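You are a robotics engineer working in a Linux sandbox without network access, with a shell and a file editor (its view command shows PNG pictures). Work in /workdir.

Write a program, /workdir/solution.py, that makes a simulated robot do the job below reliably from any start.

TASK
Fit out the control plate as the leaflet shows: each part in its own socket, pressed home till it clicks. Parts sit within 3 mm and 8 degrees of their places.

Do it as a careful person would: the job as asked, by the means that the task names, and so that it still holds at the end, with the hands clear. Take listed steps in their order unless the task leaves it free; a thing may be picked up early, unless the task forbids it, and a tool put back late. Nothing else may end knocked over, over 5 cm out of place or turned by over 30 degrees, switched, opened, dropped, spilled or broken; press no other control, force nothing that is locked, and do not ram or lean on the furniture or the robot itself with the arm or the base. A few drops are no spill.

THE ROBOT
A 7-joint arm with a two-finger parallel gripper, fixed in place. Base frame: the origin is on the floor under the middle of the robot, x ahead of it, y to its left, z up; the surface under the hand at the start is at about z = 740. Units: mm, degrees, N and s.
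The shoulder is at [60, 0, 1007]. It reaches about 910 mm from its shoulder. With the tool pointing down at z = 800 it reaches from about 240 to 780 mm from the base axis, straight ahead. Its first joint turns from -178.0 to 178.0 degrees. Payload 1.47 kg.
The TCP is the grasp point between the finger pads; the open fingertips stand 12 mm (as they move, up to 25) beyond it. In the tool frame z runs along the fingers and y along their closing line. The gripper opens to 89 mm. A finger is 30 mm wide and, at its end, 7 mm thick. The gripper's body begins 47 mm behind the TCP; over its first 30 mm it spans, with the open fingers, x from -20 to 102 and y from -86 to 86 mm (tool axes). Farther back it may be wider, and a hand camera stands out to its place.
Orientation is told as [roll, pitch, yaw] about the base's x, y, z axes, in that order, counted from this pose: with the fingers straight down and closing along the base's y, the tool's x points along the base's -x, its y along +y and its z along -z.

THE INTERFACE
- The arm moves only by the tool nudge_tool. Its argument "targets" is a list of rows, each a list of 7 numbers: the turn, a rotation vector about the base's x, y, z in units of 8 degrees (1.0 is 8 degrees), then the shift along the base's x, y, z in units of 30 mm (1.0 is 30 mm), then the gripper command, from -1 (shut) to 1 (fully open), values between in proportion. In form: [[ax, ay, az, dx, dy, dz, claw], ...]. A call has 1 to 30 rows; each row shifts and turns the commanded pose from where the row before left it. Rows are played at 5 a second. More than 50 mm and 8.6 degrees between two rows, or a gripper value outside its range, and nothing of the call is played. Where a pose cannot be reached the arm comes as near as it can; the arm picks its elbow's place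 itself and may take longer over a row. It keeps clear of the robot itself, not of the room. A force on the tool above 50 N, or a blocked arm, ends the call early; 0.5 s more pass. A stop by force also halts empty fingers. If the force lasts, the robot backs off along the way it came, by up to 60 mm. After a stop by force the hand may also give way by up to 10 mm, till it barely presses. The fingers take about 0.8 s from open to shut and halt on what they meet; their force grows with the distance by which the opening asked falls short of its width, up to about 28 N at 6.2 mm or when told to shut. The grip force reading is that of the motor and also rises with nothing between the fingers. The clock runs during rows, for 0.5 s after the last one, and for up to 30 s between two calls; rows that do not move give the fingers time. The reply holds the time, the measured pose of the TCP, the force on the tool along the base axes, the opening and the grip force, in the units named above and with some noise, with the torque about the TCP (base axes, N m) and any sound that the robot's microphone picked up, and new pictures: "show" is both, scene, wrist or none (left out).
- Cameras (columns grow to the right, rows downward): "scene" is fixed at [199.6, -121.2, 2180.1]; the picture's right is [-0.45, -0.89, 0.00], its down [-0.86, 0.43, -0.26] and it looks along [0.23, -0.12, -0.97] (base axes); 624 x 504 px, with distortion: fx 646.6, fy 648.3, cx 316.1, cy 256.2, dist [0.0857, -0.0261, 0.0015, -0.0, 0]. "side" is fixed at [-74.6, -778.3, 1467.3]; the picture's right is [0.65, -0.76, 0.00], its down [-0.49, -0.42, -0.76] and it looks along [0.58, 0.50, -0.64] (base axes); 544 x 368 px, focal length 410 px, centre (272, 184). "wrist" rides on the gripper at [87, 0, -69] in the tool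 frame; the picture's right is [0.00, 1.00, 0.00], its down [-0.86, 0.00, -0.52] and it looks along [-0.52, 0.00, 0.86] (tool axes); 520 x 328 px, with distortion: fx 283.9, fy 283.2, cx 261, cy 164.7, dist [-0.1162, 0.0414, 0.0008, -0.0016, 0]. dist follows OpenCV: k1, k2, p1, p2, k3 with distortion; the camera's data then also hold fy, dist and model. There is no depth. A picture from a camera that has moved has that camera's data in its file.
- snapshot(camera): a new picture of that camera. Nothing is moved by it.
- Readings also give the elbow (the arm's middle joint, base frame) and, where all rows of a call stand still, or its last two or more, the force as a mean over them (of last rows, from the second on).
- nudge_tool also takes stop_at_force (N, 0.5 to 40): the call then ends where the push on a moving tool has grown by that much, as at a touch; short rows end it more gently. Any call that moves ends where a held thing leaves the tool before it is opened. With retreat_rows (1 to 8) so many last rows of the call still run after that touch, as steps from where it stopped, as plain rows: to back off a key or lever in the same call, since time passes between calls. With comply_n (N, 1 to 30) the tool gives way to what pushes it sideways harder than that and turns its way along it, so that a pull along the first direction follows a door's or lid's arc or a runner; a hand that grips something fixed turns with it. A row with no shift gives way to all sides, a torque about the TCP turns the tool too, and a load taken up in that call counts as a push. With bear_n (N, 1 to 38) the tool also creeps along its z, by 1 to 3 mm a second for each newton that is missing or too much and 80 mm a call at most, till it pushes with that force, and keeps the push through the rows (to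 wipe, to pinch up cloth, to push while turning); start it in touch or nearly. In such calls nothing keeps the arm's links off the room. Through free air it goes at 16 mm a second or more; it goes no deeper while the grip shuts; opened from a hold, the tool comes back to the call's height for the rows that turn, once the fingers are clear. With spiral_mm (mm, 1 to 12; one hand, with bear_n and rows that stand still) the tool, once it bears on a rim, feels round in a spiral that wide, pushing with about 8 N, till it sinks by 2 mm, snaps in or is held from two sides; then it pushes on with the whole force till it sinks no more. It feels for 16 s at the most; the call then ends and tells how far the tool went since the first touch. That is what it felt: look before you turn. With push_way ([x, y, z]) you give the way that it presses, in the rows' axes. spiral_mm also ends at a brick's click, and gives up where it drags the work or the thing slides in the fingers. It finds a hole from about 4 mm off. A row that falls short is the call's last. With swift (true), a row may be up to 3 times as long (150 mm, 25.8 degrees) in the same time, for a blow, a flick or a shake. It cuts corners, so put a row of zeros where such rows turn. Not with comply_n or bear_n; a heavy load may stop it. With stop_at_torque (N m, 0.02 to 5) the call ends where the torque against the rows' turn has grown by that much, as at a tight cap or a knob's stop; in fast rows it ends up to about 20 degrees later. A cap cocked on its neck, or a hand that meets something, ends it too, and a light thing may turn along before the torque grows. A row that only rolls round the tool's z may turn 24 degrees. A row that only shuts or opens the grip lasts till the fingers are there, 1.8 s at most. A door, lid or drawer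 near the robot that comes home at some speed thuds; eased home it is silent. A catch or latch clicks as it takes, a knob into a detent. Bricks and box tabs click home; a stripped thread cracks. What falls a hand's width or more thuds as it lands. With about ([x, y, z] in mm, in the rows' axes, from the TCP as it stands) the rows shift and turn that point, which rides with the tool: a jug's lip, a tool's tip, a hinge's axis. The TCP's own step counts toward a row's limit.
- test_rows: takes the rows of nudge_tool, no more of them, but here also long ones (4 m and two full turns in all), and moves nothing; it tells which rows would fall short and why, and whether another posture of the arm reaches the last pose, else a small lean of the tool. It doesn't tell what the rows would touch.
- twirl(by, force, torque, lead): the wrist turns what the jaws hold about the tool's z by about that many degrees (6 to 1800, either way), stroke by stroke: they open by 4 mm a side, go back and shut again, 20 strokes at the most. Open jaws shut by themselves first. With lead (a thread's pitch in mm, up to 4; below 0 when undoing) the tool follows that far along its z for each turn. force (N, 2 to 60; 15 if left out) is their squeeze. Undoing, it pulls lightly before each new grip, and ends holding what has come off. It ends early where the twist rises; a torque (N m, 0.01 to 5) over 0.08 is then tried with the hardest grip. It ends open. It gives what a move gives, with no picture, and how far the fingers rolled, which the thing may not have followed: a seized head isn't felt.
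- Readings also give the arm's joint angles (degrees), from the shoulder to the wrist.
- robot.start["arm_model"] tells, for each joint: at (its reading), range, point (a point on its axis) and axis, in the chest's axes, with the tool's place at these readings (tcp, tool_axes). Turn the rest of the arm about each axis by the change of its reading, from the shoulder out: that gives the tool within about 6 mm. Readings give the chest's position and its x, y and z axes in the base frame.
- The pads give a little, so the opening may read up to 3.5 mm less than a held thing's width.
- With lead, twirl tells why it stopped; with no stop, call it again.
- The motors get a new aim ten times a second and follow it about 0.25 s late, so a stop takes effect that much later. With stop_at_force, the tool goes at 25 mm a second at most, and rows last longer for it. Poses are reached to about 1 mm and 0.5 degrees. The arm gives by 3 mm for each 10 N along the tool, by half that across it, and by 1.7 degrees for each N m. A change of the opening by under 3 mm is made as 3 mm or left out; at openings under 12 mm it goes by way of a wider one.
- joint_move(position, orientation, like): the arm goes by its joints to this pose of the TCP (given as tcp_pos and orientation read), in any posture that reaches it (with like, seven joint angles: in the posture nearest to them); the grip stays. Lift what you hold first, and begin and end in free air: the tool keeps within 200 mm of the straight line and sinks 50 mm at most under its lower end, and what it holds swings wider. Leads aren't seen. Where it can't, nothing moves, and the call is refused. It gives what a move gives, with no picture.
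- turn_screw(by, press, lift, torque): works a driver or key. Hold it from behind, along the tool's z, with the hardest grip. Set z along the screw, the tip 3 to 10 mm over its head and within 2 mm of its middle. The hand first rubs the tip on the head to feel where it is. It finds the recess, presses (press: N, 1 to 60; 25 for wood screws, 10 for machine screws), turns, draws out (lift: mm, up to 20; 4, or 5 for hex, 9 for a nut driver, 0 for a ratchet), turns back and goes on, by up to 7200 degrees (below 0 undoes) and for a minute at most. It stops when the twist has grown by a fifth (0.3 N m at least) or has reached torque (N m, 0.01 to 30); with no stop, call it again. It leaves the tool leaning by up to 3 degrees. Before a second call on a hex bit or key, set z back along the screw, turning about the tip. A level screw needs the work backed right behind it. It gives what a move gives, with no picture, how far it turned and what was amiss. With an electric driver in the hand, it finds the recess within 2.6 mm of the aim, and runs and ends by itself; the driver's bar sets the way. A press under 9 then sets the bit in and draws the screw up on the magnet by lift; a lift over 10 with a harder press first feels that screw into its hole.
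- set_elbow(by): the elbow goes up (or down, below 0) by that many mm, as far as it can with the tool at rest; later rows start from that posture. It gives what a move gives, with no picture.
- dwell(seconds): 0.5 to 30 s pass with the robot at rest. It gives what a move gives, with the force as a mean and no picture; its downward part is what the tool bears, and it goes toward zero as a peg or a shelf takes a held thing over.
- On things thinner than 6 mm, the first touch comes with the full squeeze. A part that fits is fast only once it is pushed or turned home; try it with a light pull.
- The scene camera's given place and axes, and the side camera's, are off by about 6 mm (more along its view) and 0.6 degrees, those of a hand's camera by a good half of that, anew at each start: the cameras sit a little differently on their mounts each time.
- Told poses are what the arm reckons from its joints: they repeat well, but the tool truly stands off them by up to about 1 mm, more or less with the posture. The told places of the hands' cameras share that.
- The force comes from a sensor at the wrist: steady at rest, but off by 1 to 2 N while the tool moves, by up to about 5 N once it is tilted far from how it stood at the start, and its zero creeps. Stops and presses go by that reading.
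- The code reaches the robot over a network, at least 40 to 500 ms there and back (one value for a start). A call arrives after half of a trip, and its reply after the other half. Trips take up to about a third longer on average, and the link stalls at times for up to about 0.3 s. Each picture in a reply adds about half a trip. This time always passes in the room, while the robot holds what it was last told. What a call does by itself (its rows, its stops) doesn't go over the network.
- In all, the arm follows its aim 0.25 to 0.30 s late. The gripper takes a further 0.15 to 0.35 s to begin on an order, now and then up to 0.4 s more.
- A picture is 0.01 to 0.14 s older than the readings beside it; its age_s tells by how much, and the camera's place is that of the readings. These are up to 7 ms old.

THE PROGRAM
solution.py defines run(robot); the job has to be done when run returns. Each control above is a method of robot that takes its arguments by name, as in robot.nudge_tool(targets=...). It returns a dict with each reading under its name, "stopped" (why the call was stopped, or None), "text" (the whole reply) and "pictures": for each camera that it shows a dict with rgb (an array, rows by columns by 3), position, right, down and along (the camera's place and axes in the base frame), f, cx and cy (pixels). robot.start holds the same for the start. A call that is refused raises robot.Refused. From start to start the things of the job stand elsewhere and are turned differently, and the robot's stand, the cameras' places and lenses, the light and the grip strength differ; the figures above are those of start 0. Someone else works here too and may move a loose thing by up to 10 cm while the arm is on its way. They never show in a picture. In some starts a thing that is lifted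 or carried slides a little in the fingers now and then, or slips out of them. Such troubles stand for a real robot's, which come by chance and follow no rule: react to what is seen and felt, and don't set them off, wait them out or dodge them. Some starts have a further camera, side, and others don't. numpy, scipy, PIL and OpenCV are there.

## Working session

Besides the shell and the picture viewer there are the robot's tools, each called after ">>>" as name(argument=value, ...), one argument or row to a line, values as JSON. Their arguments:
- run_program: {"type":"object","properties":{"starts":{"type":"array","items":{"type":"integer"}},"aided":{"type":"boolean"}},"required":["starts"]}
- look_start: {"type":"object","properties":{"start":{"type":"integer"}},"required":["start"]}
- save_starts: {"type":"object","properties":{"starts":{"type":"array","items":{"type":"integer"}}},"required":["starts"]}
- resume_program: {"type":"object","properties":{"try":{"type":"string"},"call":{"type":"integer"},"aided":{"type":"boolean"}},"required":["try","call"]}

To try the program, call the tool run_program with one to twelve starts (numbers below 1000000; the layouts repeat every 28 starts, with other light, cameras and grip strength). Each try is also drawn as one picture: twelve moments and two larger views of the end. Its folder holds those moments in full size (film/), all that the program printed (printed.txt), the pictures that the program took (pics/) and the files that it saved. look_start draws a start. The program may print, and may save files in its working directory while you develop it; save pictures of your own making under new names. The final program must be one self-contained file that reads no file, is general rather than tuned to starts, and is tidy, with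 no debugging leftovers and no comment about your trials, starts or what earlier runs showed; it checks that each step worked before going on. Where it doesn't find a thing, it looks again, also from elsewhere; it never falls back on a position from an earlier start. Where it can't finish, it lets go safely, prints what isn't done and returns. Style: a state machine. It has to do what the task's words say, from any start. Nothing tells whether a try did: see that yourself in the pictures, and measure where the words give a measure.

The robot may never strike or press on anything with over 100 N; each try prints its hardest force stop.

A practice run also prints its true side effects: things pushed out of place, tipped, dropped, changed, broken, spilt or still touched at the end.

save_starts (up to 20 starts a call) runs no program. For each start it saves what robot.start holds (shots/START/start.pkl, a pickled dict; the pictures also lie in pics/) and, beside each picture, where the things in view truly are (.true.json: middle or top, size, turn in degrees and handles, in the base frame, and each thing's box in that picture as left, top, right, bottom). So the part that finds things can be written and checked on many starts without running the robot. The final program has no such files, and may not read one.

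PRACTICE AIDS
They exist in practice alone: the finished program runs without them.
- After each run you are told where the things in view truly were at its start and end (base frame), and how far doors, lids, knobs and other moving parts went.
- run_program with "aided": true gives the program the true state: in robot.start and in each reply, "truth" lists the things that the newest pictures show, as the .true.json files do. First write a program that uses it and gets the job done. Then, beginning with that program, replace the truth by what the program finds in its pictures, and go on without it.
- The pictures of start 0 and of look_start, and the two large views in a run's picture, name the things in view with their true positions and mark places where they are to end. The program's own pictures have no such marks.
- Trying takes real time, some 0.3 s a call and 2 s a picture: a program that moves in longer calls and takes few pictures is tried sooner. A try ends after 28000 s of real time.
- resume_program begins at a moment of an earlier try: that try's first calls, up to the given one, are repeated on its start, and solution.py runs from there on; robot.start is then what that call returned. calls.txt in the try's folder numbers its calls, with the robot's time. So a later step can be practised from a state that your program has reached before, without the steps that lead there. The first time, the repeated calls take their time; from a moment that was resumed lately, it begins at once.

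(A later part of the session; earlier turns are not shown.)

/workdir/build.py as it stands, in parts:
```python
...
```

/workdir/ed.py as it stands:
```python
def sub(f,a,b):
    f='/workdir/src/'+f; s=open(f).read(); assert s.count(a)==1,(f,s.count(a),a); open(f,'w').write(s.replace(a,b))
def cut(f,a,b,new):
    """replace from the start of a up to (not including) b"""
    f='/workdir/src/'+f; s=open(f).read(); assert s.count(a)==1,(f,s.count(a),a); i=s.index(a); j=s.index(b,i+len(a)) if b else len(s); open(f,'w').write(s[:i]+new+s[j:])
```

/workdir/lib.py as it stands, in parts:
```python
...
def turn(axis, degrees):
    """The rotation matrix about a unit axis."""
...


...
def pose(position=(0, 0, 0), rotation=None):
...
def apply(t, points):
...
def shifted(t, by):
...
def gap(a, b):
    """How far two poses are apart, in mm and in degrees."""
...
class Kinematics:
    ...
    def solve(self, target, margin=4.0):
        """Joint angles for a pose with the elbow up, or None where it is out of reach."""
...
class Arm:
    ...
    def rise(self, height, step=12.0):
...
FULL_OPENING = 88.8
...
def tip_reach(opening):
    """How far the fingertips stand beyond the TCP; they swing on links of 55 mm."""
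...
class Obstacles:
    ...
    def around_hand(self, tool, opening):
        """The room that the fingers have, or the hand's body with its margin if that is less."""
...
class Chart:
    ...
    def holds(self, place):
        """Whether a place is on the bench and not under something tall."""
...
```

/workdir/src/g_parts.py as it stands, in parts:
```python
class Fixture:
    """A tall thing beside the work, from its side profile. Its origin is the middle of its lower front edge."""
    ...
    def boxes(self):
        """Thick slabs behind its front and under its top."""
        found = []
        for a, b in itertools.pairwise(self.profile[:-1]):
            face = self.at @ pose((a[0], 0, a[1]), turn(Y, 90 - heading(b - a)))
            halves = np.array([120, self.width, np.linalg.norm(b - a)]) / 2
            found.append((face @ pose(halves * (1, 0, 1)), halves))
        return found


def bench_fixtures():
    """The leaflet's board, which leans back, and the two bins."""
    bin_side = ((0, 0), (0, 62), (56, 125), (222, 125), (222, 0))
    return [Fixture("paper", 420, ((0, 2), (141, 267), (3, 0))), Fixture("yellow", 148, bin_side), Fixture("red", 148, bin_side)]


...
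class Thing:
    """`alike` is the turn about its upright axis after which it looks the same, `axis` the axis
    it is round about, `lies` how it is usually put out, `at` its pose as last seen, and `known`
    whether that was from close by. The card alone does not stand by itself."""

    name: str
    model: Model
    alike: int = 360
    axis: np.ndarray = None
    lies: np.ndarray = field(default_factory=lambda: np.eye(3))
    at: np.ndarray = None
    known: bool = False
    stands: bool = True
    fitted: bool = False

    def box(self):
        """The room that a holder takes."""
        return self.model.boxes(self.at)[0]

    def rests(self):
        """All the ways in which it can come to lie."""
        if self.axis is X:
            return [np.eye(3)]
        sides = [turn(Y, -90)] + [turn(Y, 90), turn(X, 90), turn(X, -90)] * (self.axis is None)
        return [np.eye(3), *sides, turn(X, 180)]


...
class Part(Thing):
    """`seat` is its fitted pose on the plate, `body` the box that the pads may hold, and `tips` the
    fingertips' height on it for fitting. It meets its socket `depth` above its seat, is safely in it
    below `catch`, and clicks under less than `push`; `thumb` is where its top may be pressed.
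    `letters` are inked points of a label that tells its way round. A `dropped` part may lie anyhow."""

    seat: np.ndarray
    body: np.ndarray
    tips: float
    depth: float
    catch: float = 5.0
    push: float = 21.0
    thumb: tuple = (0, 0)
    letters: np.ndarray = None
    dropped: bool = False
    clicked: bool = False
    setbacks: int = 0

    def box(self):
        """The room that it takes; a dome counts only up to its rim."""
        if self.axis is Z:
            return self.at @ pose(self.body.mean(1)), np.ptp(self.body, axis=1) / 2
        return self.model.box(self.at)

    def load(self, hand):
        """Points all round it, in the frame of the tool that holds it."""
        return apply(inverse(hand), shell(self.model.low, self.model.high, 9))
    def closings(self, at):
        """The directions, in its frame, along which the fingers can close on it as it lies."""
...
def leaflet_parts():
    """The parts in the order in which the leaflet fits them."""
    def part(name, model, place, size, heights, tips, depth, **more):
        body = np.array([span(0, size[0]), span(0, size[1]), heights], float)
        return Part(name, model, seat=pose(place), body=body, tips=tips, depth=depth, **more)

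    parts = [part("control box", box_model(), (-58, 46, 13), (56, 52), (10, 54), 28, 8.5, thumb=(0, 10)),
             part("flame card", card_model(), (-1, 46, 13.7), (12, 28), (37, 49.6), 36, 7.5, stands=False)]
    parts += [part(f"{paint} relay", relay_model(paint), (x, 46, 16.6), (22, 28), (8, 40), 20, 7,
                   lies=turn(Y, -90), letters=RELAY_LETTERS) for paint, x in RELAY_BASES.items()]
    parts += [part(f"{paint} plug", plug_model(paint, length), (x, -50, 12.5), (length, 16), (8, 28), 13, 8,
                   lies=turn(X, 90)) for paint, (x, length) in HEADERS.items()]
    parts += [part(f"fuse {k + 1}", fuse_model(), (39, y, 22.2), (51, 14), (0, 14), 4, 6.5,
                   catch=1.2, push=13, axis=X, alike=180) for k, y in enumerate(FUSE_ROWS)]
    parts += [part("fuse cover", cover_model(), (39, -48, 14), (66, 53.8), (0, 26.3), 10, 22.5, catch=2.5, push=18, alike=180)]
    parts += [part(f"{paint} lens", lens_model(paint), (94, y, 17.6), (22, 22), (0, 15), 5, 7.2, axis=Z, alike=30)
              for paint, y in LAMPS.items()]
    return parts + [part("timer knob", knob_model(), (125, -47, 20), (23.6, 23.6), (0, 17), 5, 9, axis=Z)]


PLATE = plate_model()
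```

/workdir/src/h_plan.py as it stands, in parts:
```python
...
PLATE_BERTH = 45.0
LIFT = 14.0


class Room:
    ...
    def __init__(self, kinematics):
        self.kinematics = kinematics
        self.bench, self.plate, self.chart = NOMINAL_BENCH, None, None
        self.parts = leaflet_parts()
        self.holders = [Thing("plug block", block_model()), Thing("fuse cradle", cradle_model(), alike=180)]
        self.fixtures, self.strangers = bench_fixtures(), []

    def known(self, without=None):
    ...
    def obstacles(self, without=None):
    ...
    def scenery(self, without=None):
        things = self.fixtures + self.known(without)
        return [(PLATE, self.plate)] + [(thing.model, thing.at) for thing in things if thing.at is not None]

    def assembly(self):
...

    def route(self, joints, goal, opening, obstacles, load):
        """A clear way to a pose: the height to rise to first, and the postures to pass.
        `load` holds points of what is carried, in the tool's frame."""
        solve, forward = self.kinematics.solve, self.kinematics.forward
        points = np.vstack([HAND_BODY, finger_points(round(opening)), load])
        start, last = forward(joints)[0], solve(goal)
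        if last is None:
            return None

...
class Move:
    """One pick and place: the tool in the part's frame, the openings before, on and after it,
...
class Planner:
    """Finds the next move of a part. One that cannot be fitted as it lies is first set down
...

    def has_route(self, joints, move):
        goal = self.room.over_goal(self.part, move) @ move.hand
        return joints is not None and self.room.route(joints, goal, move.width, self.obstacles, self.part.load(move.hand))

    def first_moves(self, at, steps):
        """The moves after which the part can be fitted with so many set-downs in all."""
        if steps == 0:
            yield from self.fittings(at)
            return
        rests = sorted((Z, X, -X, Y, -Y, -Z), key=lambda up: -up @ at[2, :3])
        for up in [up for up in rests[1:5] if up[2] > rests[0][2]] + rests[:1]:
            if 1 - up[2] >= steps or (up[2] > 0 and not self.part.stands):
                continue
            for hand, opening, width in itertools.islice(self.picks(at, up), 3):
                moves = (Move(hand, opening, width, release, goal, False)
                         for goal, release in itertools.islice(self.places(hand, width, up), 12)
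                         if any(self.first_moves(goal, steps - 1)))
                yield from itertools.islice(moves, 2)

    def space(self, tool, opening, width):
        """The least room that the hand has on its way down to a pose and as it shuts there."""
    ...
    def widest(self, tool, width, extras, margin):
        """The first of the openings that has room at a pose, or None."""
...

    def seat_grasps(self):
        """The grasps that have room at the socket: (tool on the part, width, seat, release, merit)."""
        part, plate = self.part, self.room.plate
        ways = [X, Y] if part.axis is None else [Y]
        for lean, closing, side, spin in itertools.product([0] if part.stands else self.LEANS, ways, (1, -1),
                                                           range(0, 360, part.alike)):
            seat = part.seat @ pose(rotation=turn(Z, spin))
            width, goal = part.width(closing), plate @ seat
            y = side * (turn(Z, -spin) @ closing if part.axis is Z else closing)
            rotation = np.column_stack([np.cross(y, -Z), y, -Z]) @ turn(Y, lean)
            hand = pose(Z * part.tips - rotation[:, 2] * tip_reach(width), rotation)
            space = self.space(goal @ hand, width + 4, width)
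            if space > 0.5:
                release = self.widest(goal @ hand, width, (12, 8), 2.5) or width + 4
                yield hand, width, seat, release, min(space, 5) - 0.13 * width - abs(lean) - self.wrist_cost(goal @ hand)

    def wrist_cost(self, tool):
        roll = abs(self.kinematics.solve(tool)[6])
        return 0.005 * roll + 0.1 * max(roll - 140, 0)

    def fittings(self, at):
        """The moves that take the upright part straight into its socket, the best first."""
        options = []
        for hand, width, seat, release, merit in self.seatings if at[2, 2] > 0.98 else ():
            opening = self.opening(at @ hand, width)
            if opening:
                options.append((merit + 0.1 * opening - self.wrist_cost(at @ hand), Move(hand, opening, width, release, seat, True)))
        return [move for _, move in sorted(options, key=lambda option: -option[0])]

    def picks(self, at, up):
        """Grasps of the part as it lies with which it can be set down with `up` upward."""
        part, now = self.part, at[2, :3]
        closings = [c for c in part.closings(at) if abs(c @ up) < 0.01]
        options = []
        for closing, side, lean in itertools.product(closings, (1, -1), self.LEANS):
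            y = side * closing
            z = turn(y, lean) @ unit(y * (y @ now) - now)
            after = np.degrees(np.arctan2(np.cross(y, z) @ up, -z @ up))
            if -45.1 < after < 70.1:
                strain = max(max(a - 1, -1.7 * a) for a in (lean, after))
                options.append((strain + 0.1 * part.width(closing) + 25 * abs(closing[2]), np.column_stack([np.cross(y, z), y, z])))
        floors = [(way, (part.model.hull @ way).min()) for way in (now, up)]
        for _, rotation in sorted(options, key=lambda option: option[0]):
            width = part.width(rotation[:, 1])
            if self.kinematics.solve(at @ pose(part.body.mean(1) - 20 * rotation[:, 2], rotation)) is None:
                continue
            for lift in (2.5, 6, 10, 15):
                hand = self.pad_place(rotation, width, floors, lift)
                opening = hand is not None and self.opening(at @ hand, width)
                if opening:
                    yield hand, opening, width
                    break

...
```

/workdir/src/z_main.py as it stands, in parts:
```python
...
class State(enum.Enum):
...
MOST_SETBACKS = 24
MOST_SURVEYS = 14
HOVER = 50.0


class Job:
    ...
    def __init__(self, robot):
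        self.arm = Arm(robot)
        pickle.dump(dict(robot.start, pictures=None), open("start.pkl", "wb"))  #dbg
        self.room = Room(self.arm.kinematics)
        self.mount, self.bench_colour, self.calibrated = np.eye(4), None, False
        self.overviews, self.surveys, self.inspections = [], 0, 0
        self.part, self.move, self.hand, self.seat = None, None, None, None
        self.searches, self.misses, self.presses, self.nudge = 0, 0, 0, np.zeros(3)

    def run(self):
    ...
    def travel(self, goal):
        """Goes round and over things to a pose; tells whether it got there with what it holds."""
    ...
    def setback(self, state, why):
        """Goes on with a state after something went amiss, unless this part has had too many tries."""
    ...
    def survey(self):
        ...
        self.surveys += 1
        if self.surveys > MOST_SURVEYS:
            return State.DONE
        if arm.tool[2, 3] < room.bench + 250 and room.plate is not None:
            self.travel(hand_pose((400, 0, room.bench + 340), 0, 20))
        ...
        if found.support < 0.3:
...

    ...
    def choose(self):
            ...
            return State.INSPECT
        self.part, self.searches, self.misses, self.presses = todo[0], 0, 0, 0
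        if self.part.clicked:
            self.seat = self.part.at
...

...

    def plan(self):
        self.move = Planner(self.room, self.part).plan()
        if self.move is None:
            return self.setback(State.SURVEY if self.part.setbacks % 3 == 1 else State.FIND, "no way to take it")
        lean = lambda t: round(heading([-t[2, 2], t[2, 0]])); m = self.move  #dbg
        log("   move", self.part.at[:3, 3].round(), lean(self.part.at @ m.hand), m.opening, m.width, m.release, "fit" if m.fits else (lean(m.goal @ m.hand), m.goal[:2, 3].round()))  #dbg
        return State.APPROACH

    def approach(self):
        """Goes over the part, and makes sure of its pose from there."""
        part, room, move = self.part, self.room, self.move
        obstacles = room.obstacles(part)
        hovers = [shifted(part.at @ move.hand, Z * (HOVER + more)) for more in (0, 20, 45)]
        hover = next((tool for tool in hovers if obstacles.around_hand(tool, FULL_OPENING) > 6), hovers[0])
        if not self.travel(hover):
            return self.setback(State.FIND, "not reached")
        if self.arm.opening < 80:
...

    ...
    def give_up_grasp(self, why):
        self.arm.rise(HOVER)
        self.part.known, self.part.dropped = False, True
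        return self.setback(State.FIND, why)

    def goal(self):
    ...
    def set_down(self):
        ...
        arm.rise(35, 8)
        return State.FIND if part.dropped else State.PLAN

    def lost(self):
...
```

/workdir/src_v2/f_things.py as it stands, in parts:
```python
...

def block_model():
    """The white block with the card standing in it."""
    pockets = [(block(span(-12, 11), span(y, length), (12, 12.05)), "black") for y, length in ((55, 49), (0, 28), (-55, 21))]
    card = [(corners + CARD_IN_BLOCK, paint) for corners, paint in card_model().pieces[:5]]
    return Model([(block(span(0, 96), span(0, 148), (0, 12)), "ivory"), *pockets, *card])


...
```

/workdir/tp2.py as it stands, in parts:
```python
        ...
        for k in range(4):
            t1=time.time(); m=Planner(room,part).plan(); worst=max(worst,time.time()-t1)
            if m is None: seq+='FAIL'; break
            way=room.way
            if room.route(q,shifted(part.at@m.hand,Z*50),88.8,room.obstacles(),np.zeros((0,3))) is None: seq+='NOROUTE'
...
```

```bash
cd /workdir && python3 - <<'E'
from ed import *
sub('g_parts.py','''    bin_side = ((0, 0), (0, 62), (56, 125), (222, 125), (222, 0))
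    return [Fixture("paper", 420, ((0, 2), (141, 267), (3, 0))), Fixture("yellow", 148, bin_side), Fixture("red", 148, bin_side)]''',
'''    side = ((0, 0), (0, 59), (59, 120), (222, 120), (222, 0))
    return [Fixture("paper", 421, ((0, 2), (147, 264), (3, 0))), Fixture("yellow", 150, side), Fixture("red", 150, side)]''')
sub('g_parts.py','''        """Thick slabs behind its front and under its top."""''','''        """Thick slabs behind its front and under its top, with a margin."""''')
sub('g_parts.py','found.append((face @ pose(halves * (1, 0, 1)), halves))','found.append((face @ pose(halves * (1, 0, 1)), halves + 3))')
# bare block
sub('f_things.py','''def block_model():
    """The white block with the card standing in it."""''','''def block_model(with_card):
    """The white block that the card stands in."""''')
sub('f_things.py','*pockets, *card])','*pockets, *card * with_card])')
sub('h_plan.py','Thing("plug block", block_model())','Thing("plug block", block_model(True), bare=block_model(False))')
sub('h_plan.py','''        things = self.fixtures + self.known(without)
        return [(PLATE, self.plate)] + [(thing.model, thing.at) for thing in things if thing.at is not None]
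''','''        fixtures = [(fixture.model, fixture.at) for fixture in self.fixtures if fixture.at is not None]
        return [(PLATE, self.plate), *fixtures] + [(thing.bare or thing.model, thing.at) for thing in self.known(without)]
''')
sub('g_parts.py','''whether that was from close by. The card alone does not stand by itself."""''','''whether that was from close by. `bare` is a holder's model without what it holds.
    The card alone does not stand by itself."""''')
sub('g_parts.py','''    at: np.ndarray = None
    known''','''    bare: Model = None
    at: np.ndarray = None
    known''')
sub('g_parts.py','(12, 28), (37, 49.6), 36','(12, 52), (20, 48.5), 36')
sub('g_parts.py','''A `dropped` part may lie anyhow."""''','''A `dropped` part may lie anyhow.
    `vain` holds the tool's poses at which taking it has failed."""''')
sub('g_parts.py','''    setbacks: int = 0
''','''    setbacks: int = 0
    vain: list = field(default_factory=list)
''')
# planner
sub('h_plan.py','LIFT = 14.0\n','LIFT = 14.0\nHOVER = 50.0\n')
sub('z_main.py','HOVER = 50.0\n','')
cut('h_plan.py','    def plan(self):','    def has_route','''    def plan(self, joints, aside=False):
        """The best move that the arm can get to from a posture; if `aside`, one that ends on the bench."""
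        part, last_resort = self.part, None
        self.seatings = list(self.seat_grasps())
        for steps, self.margin in ((0, 3.0), (1, 7.0), (2, 7.0), (0, 1.0), (1, 2.5), (2, 2.5), (3, 2.5),
                                   (0, 0.3), (1, 0.3), (2, 0.3), (3, 0.3)):
            for move in itertools.islice(self.first_moves(part.at, steps) if self.seatings and steps >= aside else (), 6):
                tool = part.at @ move.hand
                if (self.has_route(self.kinematics.solve(shifted(tool, Z * LIFT)), move)
                        and self.room.route(joints, self.hover(tool), FULL_OPENING, self.room.obstacles())):
                    if not any(np.less(gap(tool, other), (8, 20)).all() for other in part.vain):
                        return move
                    last_resort = last_resort or move
        return last_resort

    def hover(self, tool):
        """A pose over a grasp at which the open hand has room."""
        hovers = [shifted(tool, Z * (HOVER + more)) for more in (0, 20, 45)]
        return next((at for at in hovers if self.obstacles.around_hand(at, FULL_OPENING) > 6), hovers[0])

    def blocker(self, joints):
        """A loose part without which this one could be taken."""
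        middle = apply(self.part.at, self.part.model.middle)
        near = [part for part in self.room.parts if part is not self.part and not part.fitted and part.stands
                and part.at is not None and np.linalg.norm(apply(part.at, part.model.middle) - middle) < 110]
        for other in sorted(near, key=lambda part: gap(part.at, self.part.at)[0]):
            at, other.at = other.at, None
            freed = Planner(self.room, self.part).plan(joints)
            other.at = at
            if freed and Planner(self.room, other).plan(joints, aside=True):
                return other
        return None

''')
sub('h_plan.py','def route(self, joints, goal, opening, obstacles, load):','def route(self, joints, goal, opening, obstacles, load=np.zeros((0, 3))):')
sub('h_plan.py','''            if 1 - up[2] >= steps or (up[2] > 0 and not self.part.stands):
                continue
''','''            if (1 - up[2] >= steps) if self.part.stands else (up[0] == 0):
                continue
''')
cut('h_plan.py','    def seat_grasps(self):','    def wrist_cost','''    def release(self, tool, width):
        """How far the fingers can open at the socket, or None where they have no room there."""
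        return (self.widest(tool, width, (12, 8), 2.5) or width + 4) if self.space(tool, width + 4, width) > 0.5 else None

    def seat_grasps(self):
        """The grasps that have room at the socket: (tool on the part, width, seat, release, merit)."""
        part, plate = self.part, self.room.plate
        ways = [X] if not part.stands else [X, Y] if part.axis is None else [Y]
        for lean, closing, side, spin in itertools.product([0] if part.stands else self.LEANS, ways, (1, -1),
                                                           range(0, 360, part.alike)):
            seat = part.seat @ pose(rotation=turn(Z, spin))
            width = part.width(closing)
            y = side * (turn(Z, -spin) @ closing if part.axis is Z else closing)
            rotation = np.column_stack([np.cross(y, -Z), y, -Z]) @ turn(Y, lean)
            hand = pose(Z * part.tips - rotation[:, 2] * tip_reach(width), rotation)
            tool = plate @ seat @ hand
            if release := self.release(tool, width):
                merit = min(self.space(tool, width + 4, width), 5) - 0.13 * width - abs(lean) - self.wrist_cost(tool)
                yield hand, width, seat, release, merit

''')
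sub('h_plan.py','''        """The moves that take the upright part straight into its socket, the best first."""
        options = []
''','''        """The moves that take the part straight into its socket, the best first.
        The card alone is righted on the way."""
        options, part = [], self.part
        if not part.stands and at[2, 2] <= 0.98:
            return (Move(hand, opening, width, release, part.seat, True) for hand, opening, width in self.picks(at, Z)
                    if (release := self.release(self.room.plate @ part.seat @ hand, width)))
''')
sub('h_plan.py','''        closings = [c for c in part.closings(at) if abs(c @ up) < 0.01]''','''        closings = [c for c in part.closings(at) if abs(c @ up) < 0.01]''')
# job
cut('z_main.py','    def plan(self):','        lean = lambda','''    def plan(self):
        """Finds the part's next move. Where another part is in the way, that one is set aside first."""
        part, planner = self.part, Planner(self.room, self.part)
        self.move = planner.plan(self.arm.joints, self.aside)
        if self.move is None:
            self.dead_ends += 1
            if self.dead_ends > 5:
                part.setbacks = MOST_SETBACKS
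            elif self.dead_ends > 1 and not self.aside and (blocker := planner.blocker(self.arm.joints)):
                state = self.setback(State.FIND, f"the {blocker.name} is in the way")
                self.part, self.aside = blocker, True
                return state
            return self.setback(State.SURVEY if self.dead_ends == 3 else State.FIND, "no way to take it")
''')
cut('z_main.py','''        obstacles = room.obstacles(part)
        hovers''','''            return self.setback(State.FIND, "not reached")''','''        if not self.travel(Planner(room, part).hover(part.at @ move.hand)):
            part.vain.append(part.at @ move.hand)
''')
sub('z_main.py','''        self.arm.rise(HOVER)
        self.part.known, self.part.dropped = False, True
''','''        self.arm.rise(HOVER)
        self.part.vain.append(self.part.at @ self.move.hand)
        self.part.known, self.part.dropped = False, True
''')
sub('z_main.py','''        self.part, self.searches, self.misses, self.presses = todo[0], 0, 0, 0
''','''        self.part, self.aside = todo[0], False
        self.searches = self.dead_ends = self.misses = self.presses = 0
''')
sub('z_main.py','''        self.searches, self.misses, self.presses, self.nudge = 0, 0, 0, np.zeros(3)
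''','''        self.aside, self.nudge = False, np.zeros(3)
        self.searches = self.dead_ends = self.misses = self.presses = 0
''')
sub('z_main.py','''        return State.FIND if part.dropped else State.PLAN
''','''        return State.CHOOSE if self.aside else State.FIND if part.dropped else State.PLAN
''')
sub('z_main.py','''        if self.surveys > MOST_SURVEYS:
            return State.DONE
''','''        if self.surveys > MOST_SURVEYS:
            return State.DONE
''')
sub('z_main.py','MOST_SURVEYS = 14','MOST_SURVEYS = 24')
E
sed -i 's/m=Planner(room,part).plan()/m=Planner(room,part).plan(q)/; s/^            way=room.way/            Planner(room,part).has_route(K.solve(shifted(part.at@m.hand,Z*14)),m); way=room.way/; /NOROUTE/d' tp2.py
python3 build.py lib; timeout 550 python3 tp2.py 014_start{3,8,9,4}:17 & timeout 550 python3 tp2.py 014_start{5,6,7,11}:17; wait
```

```text
014_start3:17 F(70,2) F(55,3) 60>-30(40,7)F(70,3) -30>60(25,9)F(55,7) 60>-30(25,8)F(90,2) 5>5(40,4)-30>60(40,8)F(40,5) 60>-30(55,7)F(90,2) -30>60(70,6)F(70,2) F(90,2) F(70,2) 5>5(25,2)F(90,3) 5>5(25,4)F(90,2) F(40,4) F(40,3) | 14s 0.7
014_start5:17 F(70,2) F(90,3) 60>-30(40,8)F(55,3) -30>60(25,8)F(55,3) 60>-30(25,8)F(55,2) 0>0(70,2)60>-30(25,9)F(40,2) 60>-30(40,7)F(70,2) -30>60(25,9)F(70,2) F(90,2) F(40,2) F(55,3) F(70,2) F(55,3) F(70,3) | 14s 0.9
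014_start6:17 F(40,2) F-10(40,4) 0>0(40,10)60>-30(25,9)F(40,2) 60>-30(55,8)F(40,2) 60>-30(25,8)F(55,3) -30>60(40,10)F(90,2) -30>60(25,9)F(90,3) 0>0(40,2)60>-30(25,9)F(90,2) F(55,9) F(55,9) F(55,5) F(70,2) F(70,2) F(40,2) | 13s 0.7
014_start8:17 F(70,2) F(90,2) 0>0(25,2)-30>60(25,8)F(55,2) 60>-30(25,9)F(55,2) 60>-30(25,8)F(40,3) 60>-30(25,8)F(40,2) -30>60(25,9)F(70,2) -30>60(25,7)F(70,2) 25>25(25,3)F(55,3) F(25,3) 45>45(25,6)F(55,3) F(55,2) F(40,8) F(40,3) | 14s 0.9
014_start7:17 F(70,2) F(90,2) 0>0(55,3)60>-30(25,9)F(70,9) 0>0(40,2)60>-30(25,9)F(70,3) -30>60(25,9)F(70,3) 0>0(25,2)-30>60(25,7)F(25,2) 60>-30(55,3)F(70,3) -30>60(25,8)F(55,5) F(90,2) F(90,2) F(55,4) F(70,2) F(70,4) F(55,4) | 15s 0.9
014_start9:17 F(70,2) F(90,3) 0>0(25,2)60>-30(25,7)F(55,4) 60>-30(40,7)F(55,4) 0>0(40,3)60>-30(25,9)F(55,4) 60>-30(25,10)F(40,3) 0>0(25,2)60>-30(25,9)F(70,3) 55>-35(40,8)F(70,3) F(40,4) 5>5(40,3)F(40,3) F(90,2) F(90,3) F(55,4) F(70,4) | 19s 1.8
014_start11:17 F(55,9) F(90,2) 15>15(40,4)-30>60(25,9)F(55,3) 60>-30(55,3)F(55,9) -30>60(25,8)F(70,2) -30>60(25,7)F(40,3) 60>-30(25,9)F(40,5) 60>-30(25,5)F(70,3) F(90,2) F(90,2) 5>5(25,2)F(90,2) 10>10(40,4)F(70,2) F(70,3) F(55,4) | 16s 0.9
014_start4:17 F(70,2) F(90,4) 60>-30(25,9)F(40,2) 5>5(25,4)60>-30(25,8)F(40,2) 0>0(25,2)60>-30(25,7)F(55,2) -30>60(25,8)F(40,10) 0>0(25,2)60>-30(25,9)F(25,4) 0>0(25,2)55>-35(25,7)F(40,4) F(55,3) F(70,2) 20>20(25,3)F(55,2) F(40,2) F(55,3) F(90,2) | 13s 0.8
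```

```bash
cd /workdir && python3 build.py
```

```text
(no output)
```

>>> run_program(
  starts=[28,29,38,40,41,42,43,45,46,47,48,49],
  aided=true,
)

```text
start 28: the simulator could not run this start; take another

start 29: the program ran to its end; ended at 1528 s after 837 calls; force stops 0; side effects: none; picture: runs/015_start29/film.png
truly, at the start (base frame, mm): control plate middle [540.0, -140.0, 762.0], turned -90.0 degrees; control box middle [566.0, 76.0, 767.0], turned 21.0 degrees; orange relay middle [670.0, -210.0, 751.0], turned -25.0 degrees; blue relay middle [415.0, -427.0, 751.0], turned 116.0 degrees; yellow relay middle [580.0, -418.0, 751.0], turned 156.0 degrees; flame card middle [556.0, 163.0, 770.0], turned -104.0 degrees; green terminal plug middle [683.0, 23.0, 748.0], turned 94.0 degrees; brown terminal plug middle [406.0, 102.0, 748.0], turned 35.0 degrees; white terminal plug middle [354.0, -93.0, 748.0], turned -96.0 degrees; ceramic fuse middle [356.0, -478.0, 747.0], turned 75.0 degrees; ceramic fuse middle [387.0, -232.0, 747.0], turned -168.0 degrees; fuse cover middle [530.0, -547.0, 753.0], turned -97.0 degrees; red lamp lens middle [452.0, -310.0, 749.0], turned 178.0 degrees; green lamp lens middle [486.0, 63.0, 749.0], turned -22.0 degrees; timer knob middle [412.0, -176.0, 749.0], turned -171.0 degrees; fuse cradle middle [560.0, -345.0, 744.0], turned -90.0 degrees
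truly, at the end (base frame, mm): control plate middle [540.0, -140.0, 762.0], turned -90.0 degrees; control box middle [586.0, -82.0, 781.0], turned -90.0 degrees; orange relay middle [586.0, -178.0, 777.0], turned -90.0 degrees; blue relay middle [586.0, -219.0, 777.0], turned -90.0 degrees; yellow relay middle [586.0, -260.0, 777.0], turned -90.0 degrees; flame card middle [587.0, -139.0, 779.0], turned -90.0 degrees; green terminal plug middle [490.0, -32.0, 767.0], turned -90.0 degrees; brown terminal plug middle [490.0, -82.0, 767.0], turned -90.0 degrees; white terminal plug middle [490.0, -119.0, 767.0], turned -90.0 degrees; ceramic fuse middle [505.0, -179.0, 769.0], turned 90.0 degrees; ceramic fuse middle [480.0, -179.0, 769.0], turned 90.0 degrees; fuse cover middle [492.0, -179.0, 769.0], turned -90.0 degrees; red lamp lens middle [512.0, -234.0, 768.0], turned 176.0 degrees; green lamp lens middle [474.0, -234.0, 768.0], turned -111.0 degrees; timer knob middle [493.0, -265.0, 769.0], turned -90.0 degrees; plug block middle [564.0, 195.0, 746.0], turned -104.0 degrees
all parts are fitted

start 38: the program ran to its end; ended at 1170 s after 750 calls; force stops 0; side effects: none; picture: runs/015_start38/film.png
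truly, at the start (base frame, mm): control plate middle [540.0, -190.0, 762.0], turned -90.0 degrees; control box middle [661.0, 21.0, 767.0], turned -7.0 degrees; orange relay middle [682.0, -133.0, 751.0], turned 100.0 degrees; blue relay middle [399.0, -342.0, 751.0], turned -145.0 degrees; yellow relay middle [474.0, -420.0, 751.0], turned 45.0 degrees; flame card middle [535.0, 92.0, 770.0], turned -90.0 degrees; green terminal plug middle [311.0, -112.0, 748.0], turned -113.0 degrees; brown terminal plug middle [725.0, 103.0, 748.0], turned -61.0 degrees; white terminal plug middle [450.0, 33.0, 748.0], turned -22.0 degrees; ceramic fuse middle [368.0, -182.0, 747.0], turned -132.0 degrees; ceramic fuse middle [464.0, -487.0, 747.0], turned -45.0 degrees; fuse cover middle [355.0, -552.0, 753.0], turned -97.0 degrees; red lamp lens middle [690.0, -252.0, 749.0], turned 148.0 degrees; green lamp lens middle [421.0, -110.0, 749.0], turned -125.0 degrees; timer knob middle [390.0, 109.0, 749.0], turned 105.0 degrees; plug block middle [535.0, 125.0, 746.0], turned -90.0 degrees
truly, at the end (base frame, mm): control plate middle [540.0, -190.0, 762.0], turned -90.0 degrees; control box middle [586.0, -132.0, 781.0], turned -90.0 degrees; orange relay middle [585.0, -228.0, 777.0], turned -90.0 degrees; blue relay middle [585.0, -269.0, 777.0], turned -90.0 degrees; yellow relay middle [585.0, -310.0, 777.0], turned -90.0 degrees; flame card middle [586.0, -189.0, 779.0], turned -90.0 degrees; green terminal plug middle [490.0, -82.0, 767.0], turned -90.0 degrees; brown terminal plug middle [490.0, -132.0, 767.0], turned -90.0 degrees; white terminal plug middle [490.0, -170.0, 767.0], turned -90.0 degrees; ceramic fuse middle [504.0, -229.0, 769.0], turned 90.0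 degrees; ceramic fuse middle [479.0, -229.0, 769.0], turned -90.0 degrees; fuse cover middle [491.0, -229.0, 769.0], turned -90.0 degrees; red lamp lens middle [511.0, -284.0, 768.0], turned 88.0 degrees; green lamp lens middle [473.0, -283.0, 768.0], turned 160.0 degrees; timer knob middle [492.0, -315.0, 769.0], turned -93.0 degrees; plug block middle [535.0, 125.0, 746.0], turned -90.0 degrees
all parts are fitted

start 40: the program ran to its end; ended at 1236 s after 714 calls; force stops 0; side effects: none; picture: runs/015_start40/film.png
truly, at the start (base frame, mm): control plate middle [445.0, -216.0, 762.0], turned 90.0 degrees; control box middle [652.0, -71.0, 767.0], turned 176.0 degrees; orange relay middle [655.0, -485.0, 751.0], turned -13.0 degrees; blue relay middle [589.0, -317.0, 751.0], turned 88.0 degrees; yellow relay middle [430.0, -527.0, 751.0], turned -94.0 degrees; flame card middle [498.0, 70.0, 770.0], turned -70.0 degrees; green terminal plug middle [638.0, 154.0, 748.0], turned 77.0 degrees; brown terminal plug middle [562.0, -4.0, 748.0], turned 113.0 degrees; white terminal plug middle [725.0, -18.0, 748.0], turned 69.0 degrees; ceramic fuse middle [519.0, -534.0, 747.0], turned -158.0 degrees; ceramic fuse middle [651.0, -150.0, 747.0], turned -17.0 degrees; fuse cover middle [639.0, -593.0, 753.0], turned 47.0 degrees; red lamp lens middle [329.0, -396.0, 749.0], turned -102.0 degrees; green lamp lens middle [569.0, -246.0, 749.0], turned -43.0 degrees; timer knob middle [577.0, -105.0, 749.0], turned 52.0 degrees; fuse cradle middle [560.0, -445.0, 744.0], turned -90.0 degrees
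truly, at the end (base frame, mm): control plate middle [445.0, -216.0, 762.0], turned 90.0 degrees; control box middle [400.0, -274.0, 780.0], turned 90.0 degrees; orange relay middle [399.0, -178.0, 777.0], turned 90.0 degrees; blue relay middle [399.0, -137.0, 777.0], turned 90.0 degrees; yellow relay middle [398.0, -96.0, 777.0], turned 90.0 degrees; flame card middle [400.0, -217.0, 779.0], turned 90.0 degrees; green terminal plug middle [496.0, -324.0, 767.0], turned 90.0 degrees; brown terminal plug middle [496.0, -274.0, 767.0], turned 91.0 degrees; white terminal plug middle [495.0, -236.0, 767.0], turned 90.0 degrees; ceramic fuse middle [505.0, -176.0, 770.0], turned 90.0 degrees; ceramic fuse middle [480.0, -176.0, 769.0], turned -90.0 degrees; fuse cover middle [493.0, -176.0, 769.0], turned 90.0 degrees; red lamp lens middle [472.0, -121.0, 768.0], turned -142.0 degrees; green lamp lens middle [510.0, -121.0, 768.0], turned -102.0 degrees; timer knob middle [491.0, -90.0, 769.0], turned 89.0 degrees; plug block middle [486.0, 101.0, 746.0], turned -70.0 degrees
all parts are fitted

start 41: the program ran to its end; ended at 2152 s after 1154 calls; force stops 0; side effects: none; picture: runs/015_start41/film.png
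truly, at the start (base frame, mm): control plate middle [560.0, -29.0, 762.0], turned -92.0 degrees; control box middle [727.0, 210.0, 767.0], turned -46.0 degrees; orange relay middle [496.0, -278.0, 751.0], turned -48.0 degrees; blue relay middle [713.0, -163.0, 751.0], turned -112.0 degrees; yellow relay middle [685.0, -303.0, 751.0], turned -172.0 degrees; flame card middle [585.0, 242.0, 770.0], turned -90.0 degrees; green terminal plug middle [612.0, 188.0, 748.0], turned 158.0 degrees; brown terminal plug middle [415.0, 157.0, 748.0], turned 32.0 degrees; white terminal plug middle [383.0, 261.0, 748.0], turned -83.0 degrees; ceramic fuse middle [480.0, -341.0, 747.0], turned 151.0 degrees; ceramic fuse middle [403.0, -131.0, 747.0], turned 41.0 degrees; fuse cover middle [565.0, -383.0, 753.0], turned -48.0 degrees; red lamp lens middle [413.0, -429.0, 749.0], turned 100.0 degrees; green lamp lens middle [632.0, 413.0, 749.0], turned 152.0 degrees; timer knob middle [713.0, 307.0, 749.0], turned 74.0 degrees; plug block middle [585.0, 275.0, 746.0], turned -90.0 degrees
truly, at the end (base frame, mm): control plate middle [560.0, -29.0, 762.0], turned -92.0 degrees; control box middle [608.0, 28.0, 780.0], turned -92.0 degrees; orange relay middle [605.0, -68.0, 777.0], turned -92.0 degrees; blue relay middle [604.0, -109.0, 777.0], turned -92.0 degrees; yellow relay middle [603.0, -150.0, 777.0], turned -92.0 degrees; flame card middle [585.0, 242.0, 770.0], turned -90.0 degrees; green terminal plug middle [514.0, 81.0, 767.0], turned -91.0 degrees; brown terminal plug middle [512.0, 30.0, 767.0], turned -91.0 degrees; white terminal plug middle [511.0, -7.0, 767.0], turned -91.0 degrees; ceramic fuse middle [499.0, -66.0, 769.0], turned 88.0 degrees; ceramic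 fuse middle [524.0, -67.0, 769.0], turned -92.0 degrees; fuse cover middle [511.0, -66.0, 769.0], turned -92.0 degrees; red lamp lens middle [530.0, -122.0, 768.0], turned 67.0 degrees; green lamp lens middle [492.0, -121.0, 768.0], turned 33.0 degrees; timer knob middle [510.0, -152.0, 769.0], turned -92.0 degrees; fuse cradle middle [610.0, -245.0, 744.0], turned -90.0 degrees
not done: flame card

start 42: the program ran to its end; ended at 1657 s after 885 calls; force stops 0; side effects: none; picture: runs/015_start42/film.png
truly, at the start (base frame, mm): control plate middle [530.0, 7.0, 762.0], turned -90.0 degrees; control box middle [675.0, 204.0, 767.0], turned 173.0 degrees; orange relay middle [372.0, -35.0, 751.0], turned 147.0 degrees; blue relay middle [626.0, -320.0, 751.0], turned -160.0 degrees; yellow relay middle [678.0, 9.0, 751.0], turned -88.0 degrees; flame card middle [535.0, 275.0, 770.0], turned -83.0 degrees; green terminal plug middle [398.0, 414.0, 748.0], turned -23.0 degrees; brown terminal plug middle [588.0, 193.0, 748.0], turned 158.0 degrees; white terminal plug middle [489.0, 426.0, 748.0], turned -174.0 degrees; ceramic fuse middle [672.0, -214.0, 747.0], turned -157.0 degrees; ceramic fuse middle [451.0, -440.0, 747.0], turned -102.0 degrees; fuse cover middle [339.0, -174.0, 753.0], turned -87.0 degrees; red lamp lens middle [705.0, -154.0, 749.0], turned 164.0 degrees; green lamp lens middle [742.0, 335.0, 749.0], turned -139.0 degrees; timer knob middle [697.0, 97.0, 749.0], turned -119.0 degrees; plug block middle [531.0, 308.0, 746.0], turned -83.0 degrees
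truly, at the end (base frame, mm): control plate middle [530.0, 7.0, 762.0], turned -90.0 degrees; control box middle [577.0, 65.0, 781.0], turned -90.0 degrees; orange relay middle [576.0, -31.0, 777.0], turned -90.0 degrees; blue relay middle [576.0, -72.0, 777.0], turned -90.0 degrees; yellow relay middle [576.0, -113.0, 777.0], turned -90.0 degrees; flame card middle [577.0, 8.0, 779.0], turned -90.0 degrees; green terminal plug middle [481.0, 115.0, 767.0], turned -90.0 degrees; brown terminal plug middle [481.0, 66.0, 767.0], turned -90.0 degrees; white terminal plug middle [480.0, 27.0, 767.0], turned -90.0 degrees; ceramic fuse middle [495.0, -32.0, 769.0], turned 90.0 degrees; ceramic fuse middle [470.0, -31.0, 769.0], turned -90.0 degrees; fuse cover middle [482.0, -32.0, 769.0], turned -91.0 degrees; red lamp lens middle [502.0, -87.0, 768.0], turned -140.0 degrees; green lamp lens middle [464.0, -87.0, 768.0], turned 121.0 degrees; timer knob middle [483.0, -118.0, 769.0], turned -87.0 degrees; fuse cradle middle [560.0, -195.0, 744.0], turned -90.0 degrees
all parts are fitted

start 43: the program ran to its end; ended at 1384 s after 749 calls; force stops 0; side effects: none; picture: runs/015_start43/film.png
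truly, at the start (base frame, mm): control plate middle [590.0, -190.0, 762.0], turned -90.0 degrees; control box middle [489.0, 125.0, 767.0], turned 118.0 degrees; orange relay middle [729.0, -321.0, 751.0], turned 26.0 degrees; blue relay middle [429.0, -343.0, 751.0], turned 152.0 degrees; yellow relay middle [717.0, -214.0, 751.0], turned -107.0 degrees; flame card middle [659.0, 32.0, 770.0], turned -83.0 degrees; green terminal plug middle [616.0, 207.0, 748.0], turned 54.0 degrees; brown terminal plug middle [732.0, 207.0, 748.0], turned -159.0 degrees; white terminal plug middle [476.0, -275.0, 748.0], turned 101.0 degrees; ceramic fuse middle [421.0, -192.0, 747.0], turned -137.0 degrees; ceramic fuse middle [412.0, -637.0, 747.0], turned -62.0 degrees; fuse cover middle [711.0, -526.0, 753.0], turned 25.0 degrees; red lamp lens middle [515.0, -393.0, 749.0], turned 11.0 degrees; green lamp lens middle [539.0, -18.0, 749.0], turned 64.0 degrees; timer knob middle [685.0, 153.0, 749.0], turned -51.0 degrees; plug block middle [655.0, 65.0, 746.0], turned -83.0 degrees
truly, at the end (base frame, mm): control plate middle [590.0, -190.0, 762.0], turned -90.0 degrees; control box middle [636.0, -132.0, 781.0], turned -90.0 degrees; orange relay middle [636.0, -228.0, 777.0], turned -90.0 degrees; blue relay middle [636.0, -269.0, 777.0], turned -90.0 degrees; yellow relay middle [636.0, -310.0, 777.0], turned -90.0 degrees; flame card middle [637.0, -189.0, 779.0], turned -90.0 degrees; green terminal plug middle [540.0, -82.0, 767.0], turned -90.0 degrees; brown terminal plug middle [540.0, -132.0, 767.0], turned -90.0 degrees; white terminal plug middle [540.0, -170.0, 767.0], turned -89.0 degrees; ceramic fuse middle [554.0, -229.0, 769.0], turned 90.0 degrees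; ceramic fuse middle [529.0, -230.0, 770.0], turned -90.0 degrees; fuse cover middle [542.0, -229.0, 769.0], turned 90.0 degrees; red lamp lens middle [562.0, -284.0, 768.0], turned -49.0 degrees; green lamp lens middle [524.0, -284.0, 768.0], turned 43.0 degrees; timer knob middle [543.0, -315.0, 769.0], turned -91.0 degrees; plug block middle [655.0, 65.0, 746.0], turned -84.0 degrees
all parts are fitted

start 45: the program ran to its end; ended at 1344 s after 706 calls; force stops 0; side effects: none; picture: runs/015_start45/film.png
truly, at the start (base frame, mm): control plate middle [540.0, -240.0, 762.0], turned -90.0 degrees; control box middle [669.0, 118.0, 767.0], turned -77.0 degrees; orange relay middle [675.0, -415.0, 751.0], turned -168.0 degrees; blue relay middle [470.0, -596.0, 751.0], turned 145.0 degrees; yellow relay middle [667.0, -269.0, 751.0], turned 26.0 degrees; flame card middle [548.0, -50.0, 770.0], turned -86.0 degrees; green terminal plug middle [345.0, -156.0, 748.0], turned -87.0 degrees; brown terminal plug middle [374.0, 184.0, 748.0], turned 9.0 degrees; white terminal plug middle [457.0, 110.0, 748.0], turned 65.0 degrees; ceramic fuse middle [401.0, -272.0, 747.0], turned 149.0 degrees; ceramic fuse middle [435.0, -423.0, 747.0], turned -120.0 degrees; fuse cover middle [380.0, -344.0, 753.0], turned -85.0 degrees; red lamp lens middle [487.0, -437.0, 749.0], turned 96.0 degrees; green lamp lens middle [408.0, -109.0, 749.0], turned -32.0 degrees; timer knob middle [651.0, 17.0, 749.0], turned -94.0 degrees
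truly, at the end (base frame, mm): control plate middle [539.0, -240.0, 762.0], turned -90.0 degrees; control box middle [586.0, -182.0, 781.0], turned -90.0 degrees; orange relay middle [585.0, -278.0, 777.0], turned -90.0 degrees; blue relay middle [585.0, -319.0, 777.0], turned -90.0 degrees; yellow relay middle [585.0, -360.0, 777.0], turned -90.0 degrees; flame card middle [586.0, -239.0, 779.0], turned -90.0 degrees; green terminal plug middle [490.0, -132.0, 767.0], turned -90.0 degrees; brown terminal plug middle [490.0, -182.0, 767.0], turned -90.0 degrees; white terminal plug middle [490.0, -220.0, 767.0], turned -90.0 degrees; ceramic fuse middle [504.0, -279.0, 769.0], turned 90.0 degrees; ceramic fuse middle [479.0, -278.0, 769.0], turned -90.0 degrees; fuse cover middle [491.0, -279.0, 769.0], turned -90.0 degrees; red lamp lens middle [511.0, -334.0, 768.0], turned 53.0 degrees; green lamp lens middle [473.0, -333.0, 768.0], turned -110.0 degrees; timer knob middle [492.0, -365.0, 769.0], turned -91.0 degrees; plug block middle [546.0, -17.0, 746.0], turned -86.0 degrees
all parts are fitted

start 46: the program ran to its end; ended at 1753 s after 1018 calls; force stops 0; side effects: none; picture: runs/015_start46/film.png
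truly, at the start (base frame, mm): control plate middle [547.0, -159.0, 762.0], turned -90.0 degrees; control box middle [306.0, -33.0, 767.0], turned 57.0 degrees; orange relay middle [656.0, -528.0, 751.0], turned -68.0 degrees; blue relay middle [307.0, -563.0, 751.0], turned -156.0 degrees; yellow relay middle [367.0, -213.0, 751.0], turned -56.0 degrees; flame card middle [541.0, 85.0, 770.0], turned -91.0 degrees; green terminal plug middle [353.0, 115.0, 748.0], turned 15.0 degrees; brown terminal plug middle [653.0, 210.0, 748.0], turned 161.0 degrees; white terminal plug middle [425.0, -254.0, 748.0], turned 25.0 degrees; ceramic fuse middle [579.0, -462.0, 747.0], turned 163.0 degrees; ceramic fuse middle [506.0, -603.0, 747.0], turned 32.0 degrees; fuse cover middle [399.0, -418.0, 753.0], turned -18.0 degrees; red lamp lens middle [509.0, -528.0, 749.0], turned 174.0 degrees; green lamp lens middle [633.0, 34.0, 749.0], turned 103.0 degrees; timer knob middle [666.0, 77.0, 749.0], turned 172.0 degrees; fuse cradle middle [560.0, -395.0, 744.0], turned -90.0 degrees
truly, at the end (base frame, mm): control plate middle [547.0, -159.0, 762.0], turned -90.0 degrees; control box middle [593.0, -101.0, 781.0], turned -90.0 degrees; orange relay middle [592.0, -197.0, 777.0], turned -90.0 degrees; blue relay middle [592.0, -238.0, 777.0], turned -90.0 degrees; yellow relay middle [592.0, -279.0, 777.0], turned -90.0 degrees; flame card middle [541.0, 85.0, 770.0], turned -91.0 degrees; green terminal plug middle [497.0, -51.0, 767.0], turned -91.0 degrees; brown terminal plug middle [497.0, -101.0, 767.0], turned -90.0 degrees; white terminal plug middle [497.0, -139.0, 767.0], turned -90.0 degrees; ceramic fuse middle [486.0, -198.0, 770.0], turned 90.0 degrees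; fuse cover middle [499.0, -198.0, 769.0], turned -90.0 degrees; red lamp lens middle [519.0, -253.0, 768.0], turned 146.0 degrees; green lamp lens middle [481.0, -253.0, 768.0], turned 16.0 degrees; timer knob middle [499.0, -284.0, 769.0], turned -95.0 degrees; plug block middle [541.0, 118.0, 746.0], turned -91.0 degrees
not done: flame card

start 47: the program ran to its end; ended at 2439 s after 1136 calls; force stops 0; side effects: none; picture: runs/015_start47/film.png
truly, at the start (base frame, mm): control plate middle [610.0, -85.0, 762.0], turned -94.0 degrees; control box middle [422.0, -50.0, 767.0], turned -18.0 degrees; orange relay middle [415.0, -278.0, 751.0], turned 71.0 degrees; blue relay middle [488.0, -314.0, 751.0], turned -5.0 degrees; yellow relay middle [752.0, -267.0, 751.0], turned -30.0 degrees; flame card middle [594.0, 125.0, 770.0], turned -90.0 degrees; green terminal plug middle [684.0, 269.0, 748.0], turned -62.0 degrees; brown terminal plug middle [384.0, 38.0, 748.0], turned -112.0 degrees; white terminal plug middle [427.0, 190.0, 748.0], turned 148.0 degrees; ceramic fuse middle [469.0, -493.0, 747.0], turned -21.0 degrees; ceramic fuse middle [713.0, -454.0, 747.0], turned -109.0 degrees; fuse cover middle [636.0, -564.0, 753.0], turned -123.0 degrees; red lamp lens middle [329.0, -340.0, 749.0], turned 89.0 degrees; green lamp lens middle [504.0, 256.0, 749.0], turned 16.0 degrees; timer knob middle [757.0, -174.0, 749.0], turned -176.0 degrees; plug block middle [594.0, 158.0, 746.0], turned -90.0 degrees
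truly, at the end (base frame, mm): control plate middle [610.0, -85.0, 762.0], turned -94.0 degrees; control box middle [660.0, -30.0, 781.0], turned -94.0 degrees; orange relay middle [654.0, -126.0, 777.0], turned -94.0 degrees; blue relay middle [651.0, -167.0, 777.0], turned -94.0 degrees; yellow relay middle [648.0, -208.0, 777.0], turned -94.0 degrees; flame card middle [594.0, 125.0, 770.0], turned -90.0 degrees; green terminal plug middle [568.0, 26.0, 767.0], turned -94.0 degrees; brown terminal plug middle [564.0, -24.0, 767.0], turned -94.0 degrees; white terminal plug middle [562.0, -62.0, 767.0], turned -94.0 degrees; ceramic fuse middle [547.0, -120.0, 769.0], turned -94.0 degrees; ceramic fuse middle [572.0, -122.0, 769.0], turned -94.0 degrees; fuse cover middle [560.0, -121.0, 769.0], turned -94.0 degrees; red lamp lens middle [576.0, -177.0, 768.0], turned 43.0 degrees; green lamp lens middle [538.0, -175.0, 768.0], turned -108.0 degrees; timer knob middle [555.0, -207.0, 769.0], turned -93.0 degrees; plug block middle [594.0, 158.0, 746.0], turned -90.0 degrees
not done: flame card

start 48: the program ran to its end; ended at 1343 s after 721 calls; force stops 0; side effects: none; picture: runs/015_start48/film.png
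truly, at the start (base frame, mm): control plate middle [585.0, 13.0, 762.0], turned 96.0 degrees; control box middle [525.0, 214.0, 767.0], turned 84.0 degrees; orange relay middle [343.0, -368.0, 751.0], turned 179.0 degrees; blue relay middle [369.0, -308.0, 751.0], turned -86.0 degrees; yellow relay middle [361.0, -238.0, 751.0], turned -140.0 degrees; flame card middle [417.0, 301.0, 770.0], turned -89.0 degrees; green terminal plug middle [659.0, 246.0, 748.0], turned -46.0 degrees; brown terminal plug middle [375.0, 98.0, 748.0], turned 30.0 degrees; white terminal plug middle [412.0, 425.0, 748.0], turned 117.0 degrees; ceramic fuse middle [554.0, -287.0, 747.0], turned -122.0 degrees; ceramic fuse middle [435.0, -244.0, 747.0], turned -51.0 degrees; fuse cover middle [544.0, -422.0, 753.0], turned 52.0 degrees; red lamp lens middle [641.0, -332.0, 749.0], turned 135.0 degrees; green lamp lens middle [411.0, 30.0, 749.0], turned -127.0 degrees; timer knob middle [406.0, 239.0, 749.0], turned -102.0 degrees; plug block middle [416.0, 334.0, 746.0], turned -89.0 degrees
truly, at the end (base frame, mm): control plate middle [584.0, 13.0, 762.0], turned 97.0 degrees; control box middle [545.0, -50.0, 781.0], turned 97.0 degrees; orange relay middle [534.0, 45.0, 777.0], turned 97.0 degrees; blue relay middle [529.0, 86.0, 777.0], turned 97.0 degrees; yellow relay middle [524.0, 127.0, 777.0], turned 97.0 degrees; flame card middle [539.0, 7.0, 779.0], turned 97.0 degrees; green terminal plug middle [647.0, -89.0, 767.0], turned 97.0 degrees; brown terminal plug middle [641.0, -39.0, 767.0], turned 97.0 degrees; white terminal plug middle [636.0, -2.0, 767.0], turned 97.0 degrees; ceramic fuse middle [615.0, 56.0, 769.0], turned 97.0 degrees; ceramic fuse middle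 [640.0, 59.0, 769.0], turned -83.0 degrees; fuse cover middle [627.0, 57.0, 769.0], turned 97.0 degrees; red lamp lens middle [601.0, 110.0, 768.0], turned -104.0 degrees; green lamp lens middle [639.0, 114.0, 768.0], turned -39.0 degrees; timer knob middle [616.0, 143.0, 769.0], turned 98.0 degrees; fuse cradle middle [560.0, -195.0, 744.0], turned -90.0 degrees
all parts are fitted

start 49: the program ran to its end; ended at 1122 s after 690 calls; force stops 0; side effects: none; picture: runs/015_start49/film.png
truly, at the start (base frame, mm): control plate middle [536.0, 13.0, 762.0], turned -90.0 degrees; control box middle [712.0, 207.0, 767.0], turned 18.0 degrees; orange relay middle [492.0, -310.0, 751.0], turned 110.0 degrees; blue relay middle [414.0, -385.0, 751.0], turned 100.0 degrees; yellow relay middle [468.0, -232.0, 751.0], turned -177.0 degrees; flame card middle [533.0, 239.0, 770.0], turned -104.0 degrees; green terminal plug middle [673.0, 318.0, 748.0], turned -111.0 degrees; brown terminal plug middle [672.0, 127.0, 748.0], turned 151.0 degrees; white terminal plug middle [656.0, 448.0, 748.0], turned 23.0 degrees; ceramic fuse middle [616.0, -268.0, 747.0], turned 40.0 degrees; ceramic fuse middle [402.0, 9.0, 747.0], turned -45.0 degrees; fuse cover middle [697.0, 32.0, 753.0], turned 87.0 degrees; red lamp lens middle [698.0, -263.0, 749.0], turned 5.0 degrees; green lamp lens middle [334.0, 263.0, 749.0], turned 29.0 degrees; timer knob middle [336.0, 36.0, 749.0], turned -41.0 degrees; plug block middle [541.0, 271.0, 746.0], turned -104.0 degrees
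truly, at the end (base frame, mm): control plate middle [536.0, 13.0, 762.0], turned -90.0 degrees; control box middle [582.0, 71.0, 781.0], turned -90.0 degrees; orange relay middle [582.0, -25.0, 777.0], turned -90.0 degrees; blue relay middle [581.0, -66.0, 777.0], turned -90.0 degrees; yellow relay middle [581.0, -107.0, 777.0], turned -90.0 degrees; flame card middle [582.0, 14.0, 779.0], turned -90.0 degrees; green terminal plug middle [487.0, 121.0, 767.0], turned -91.0 degrees; brown terminal plug middle [486.0, 72.0, 767.0], turned -90.0 degrees; white terminal plug middle [486.0, 33.0, 767.0], turned -90.0 degrees; ceramic fuse middle [500.0, -26.0, 769.0], turned -90.0 degrees; ceramic fuse middle [475.0, -25.0, 769.0], turned -90.0 degrees; fuse cover middle [488.0, -25.0, 769.0], turned -91.0 degrees; red lamp lens middle [507.0, -81.0, 768.0], turned -57.0 degrees; green lamp lens middle [469.0, -80.0, 768.0], turned -120.0 degrees; timer knob middle [488.0, -111.0, 769.0], turned -93.0 degrees; fuse cradle middle [560.0, -195.0, 744.0], turned -90.0 degrees
all parts are fitted
```

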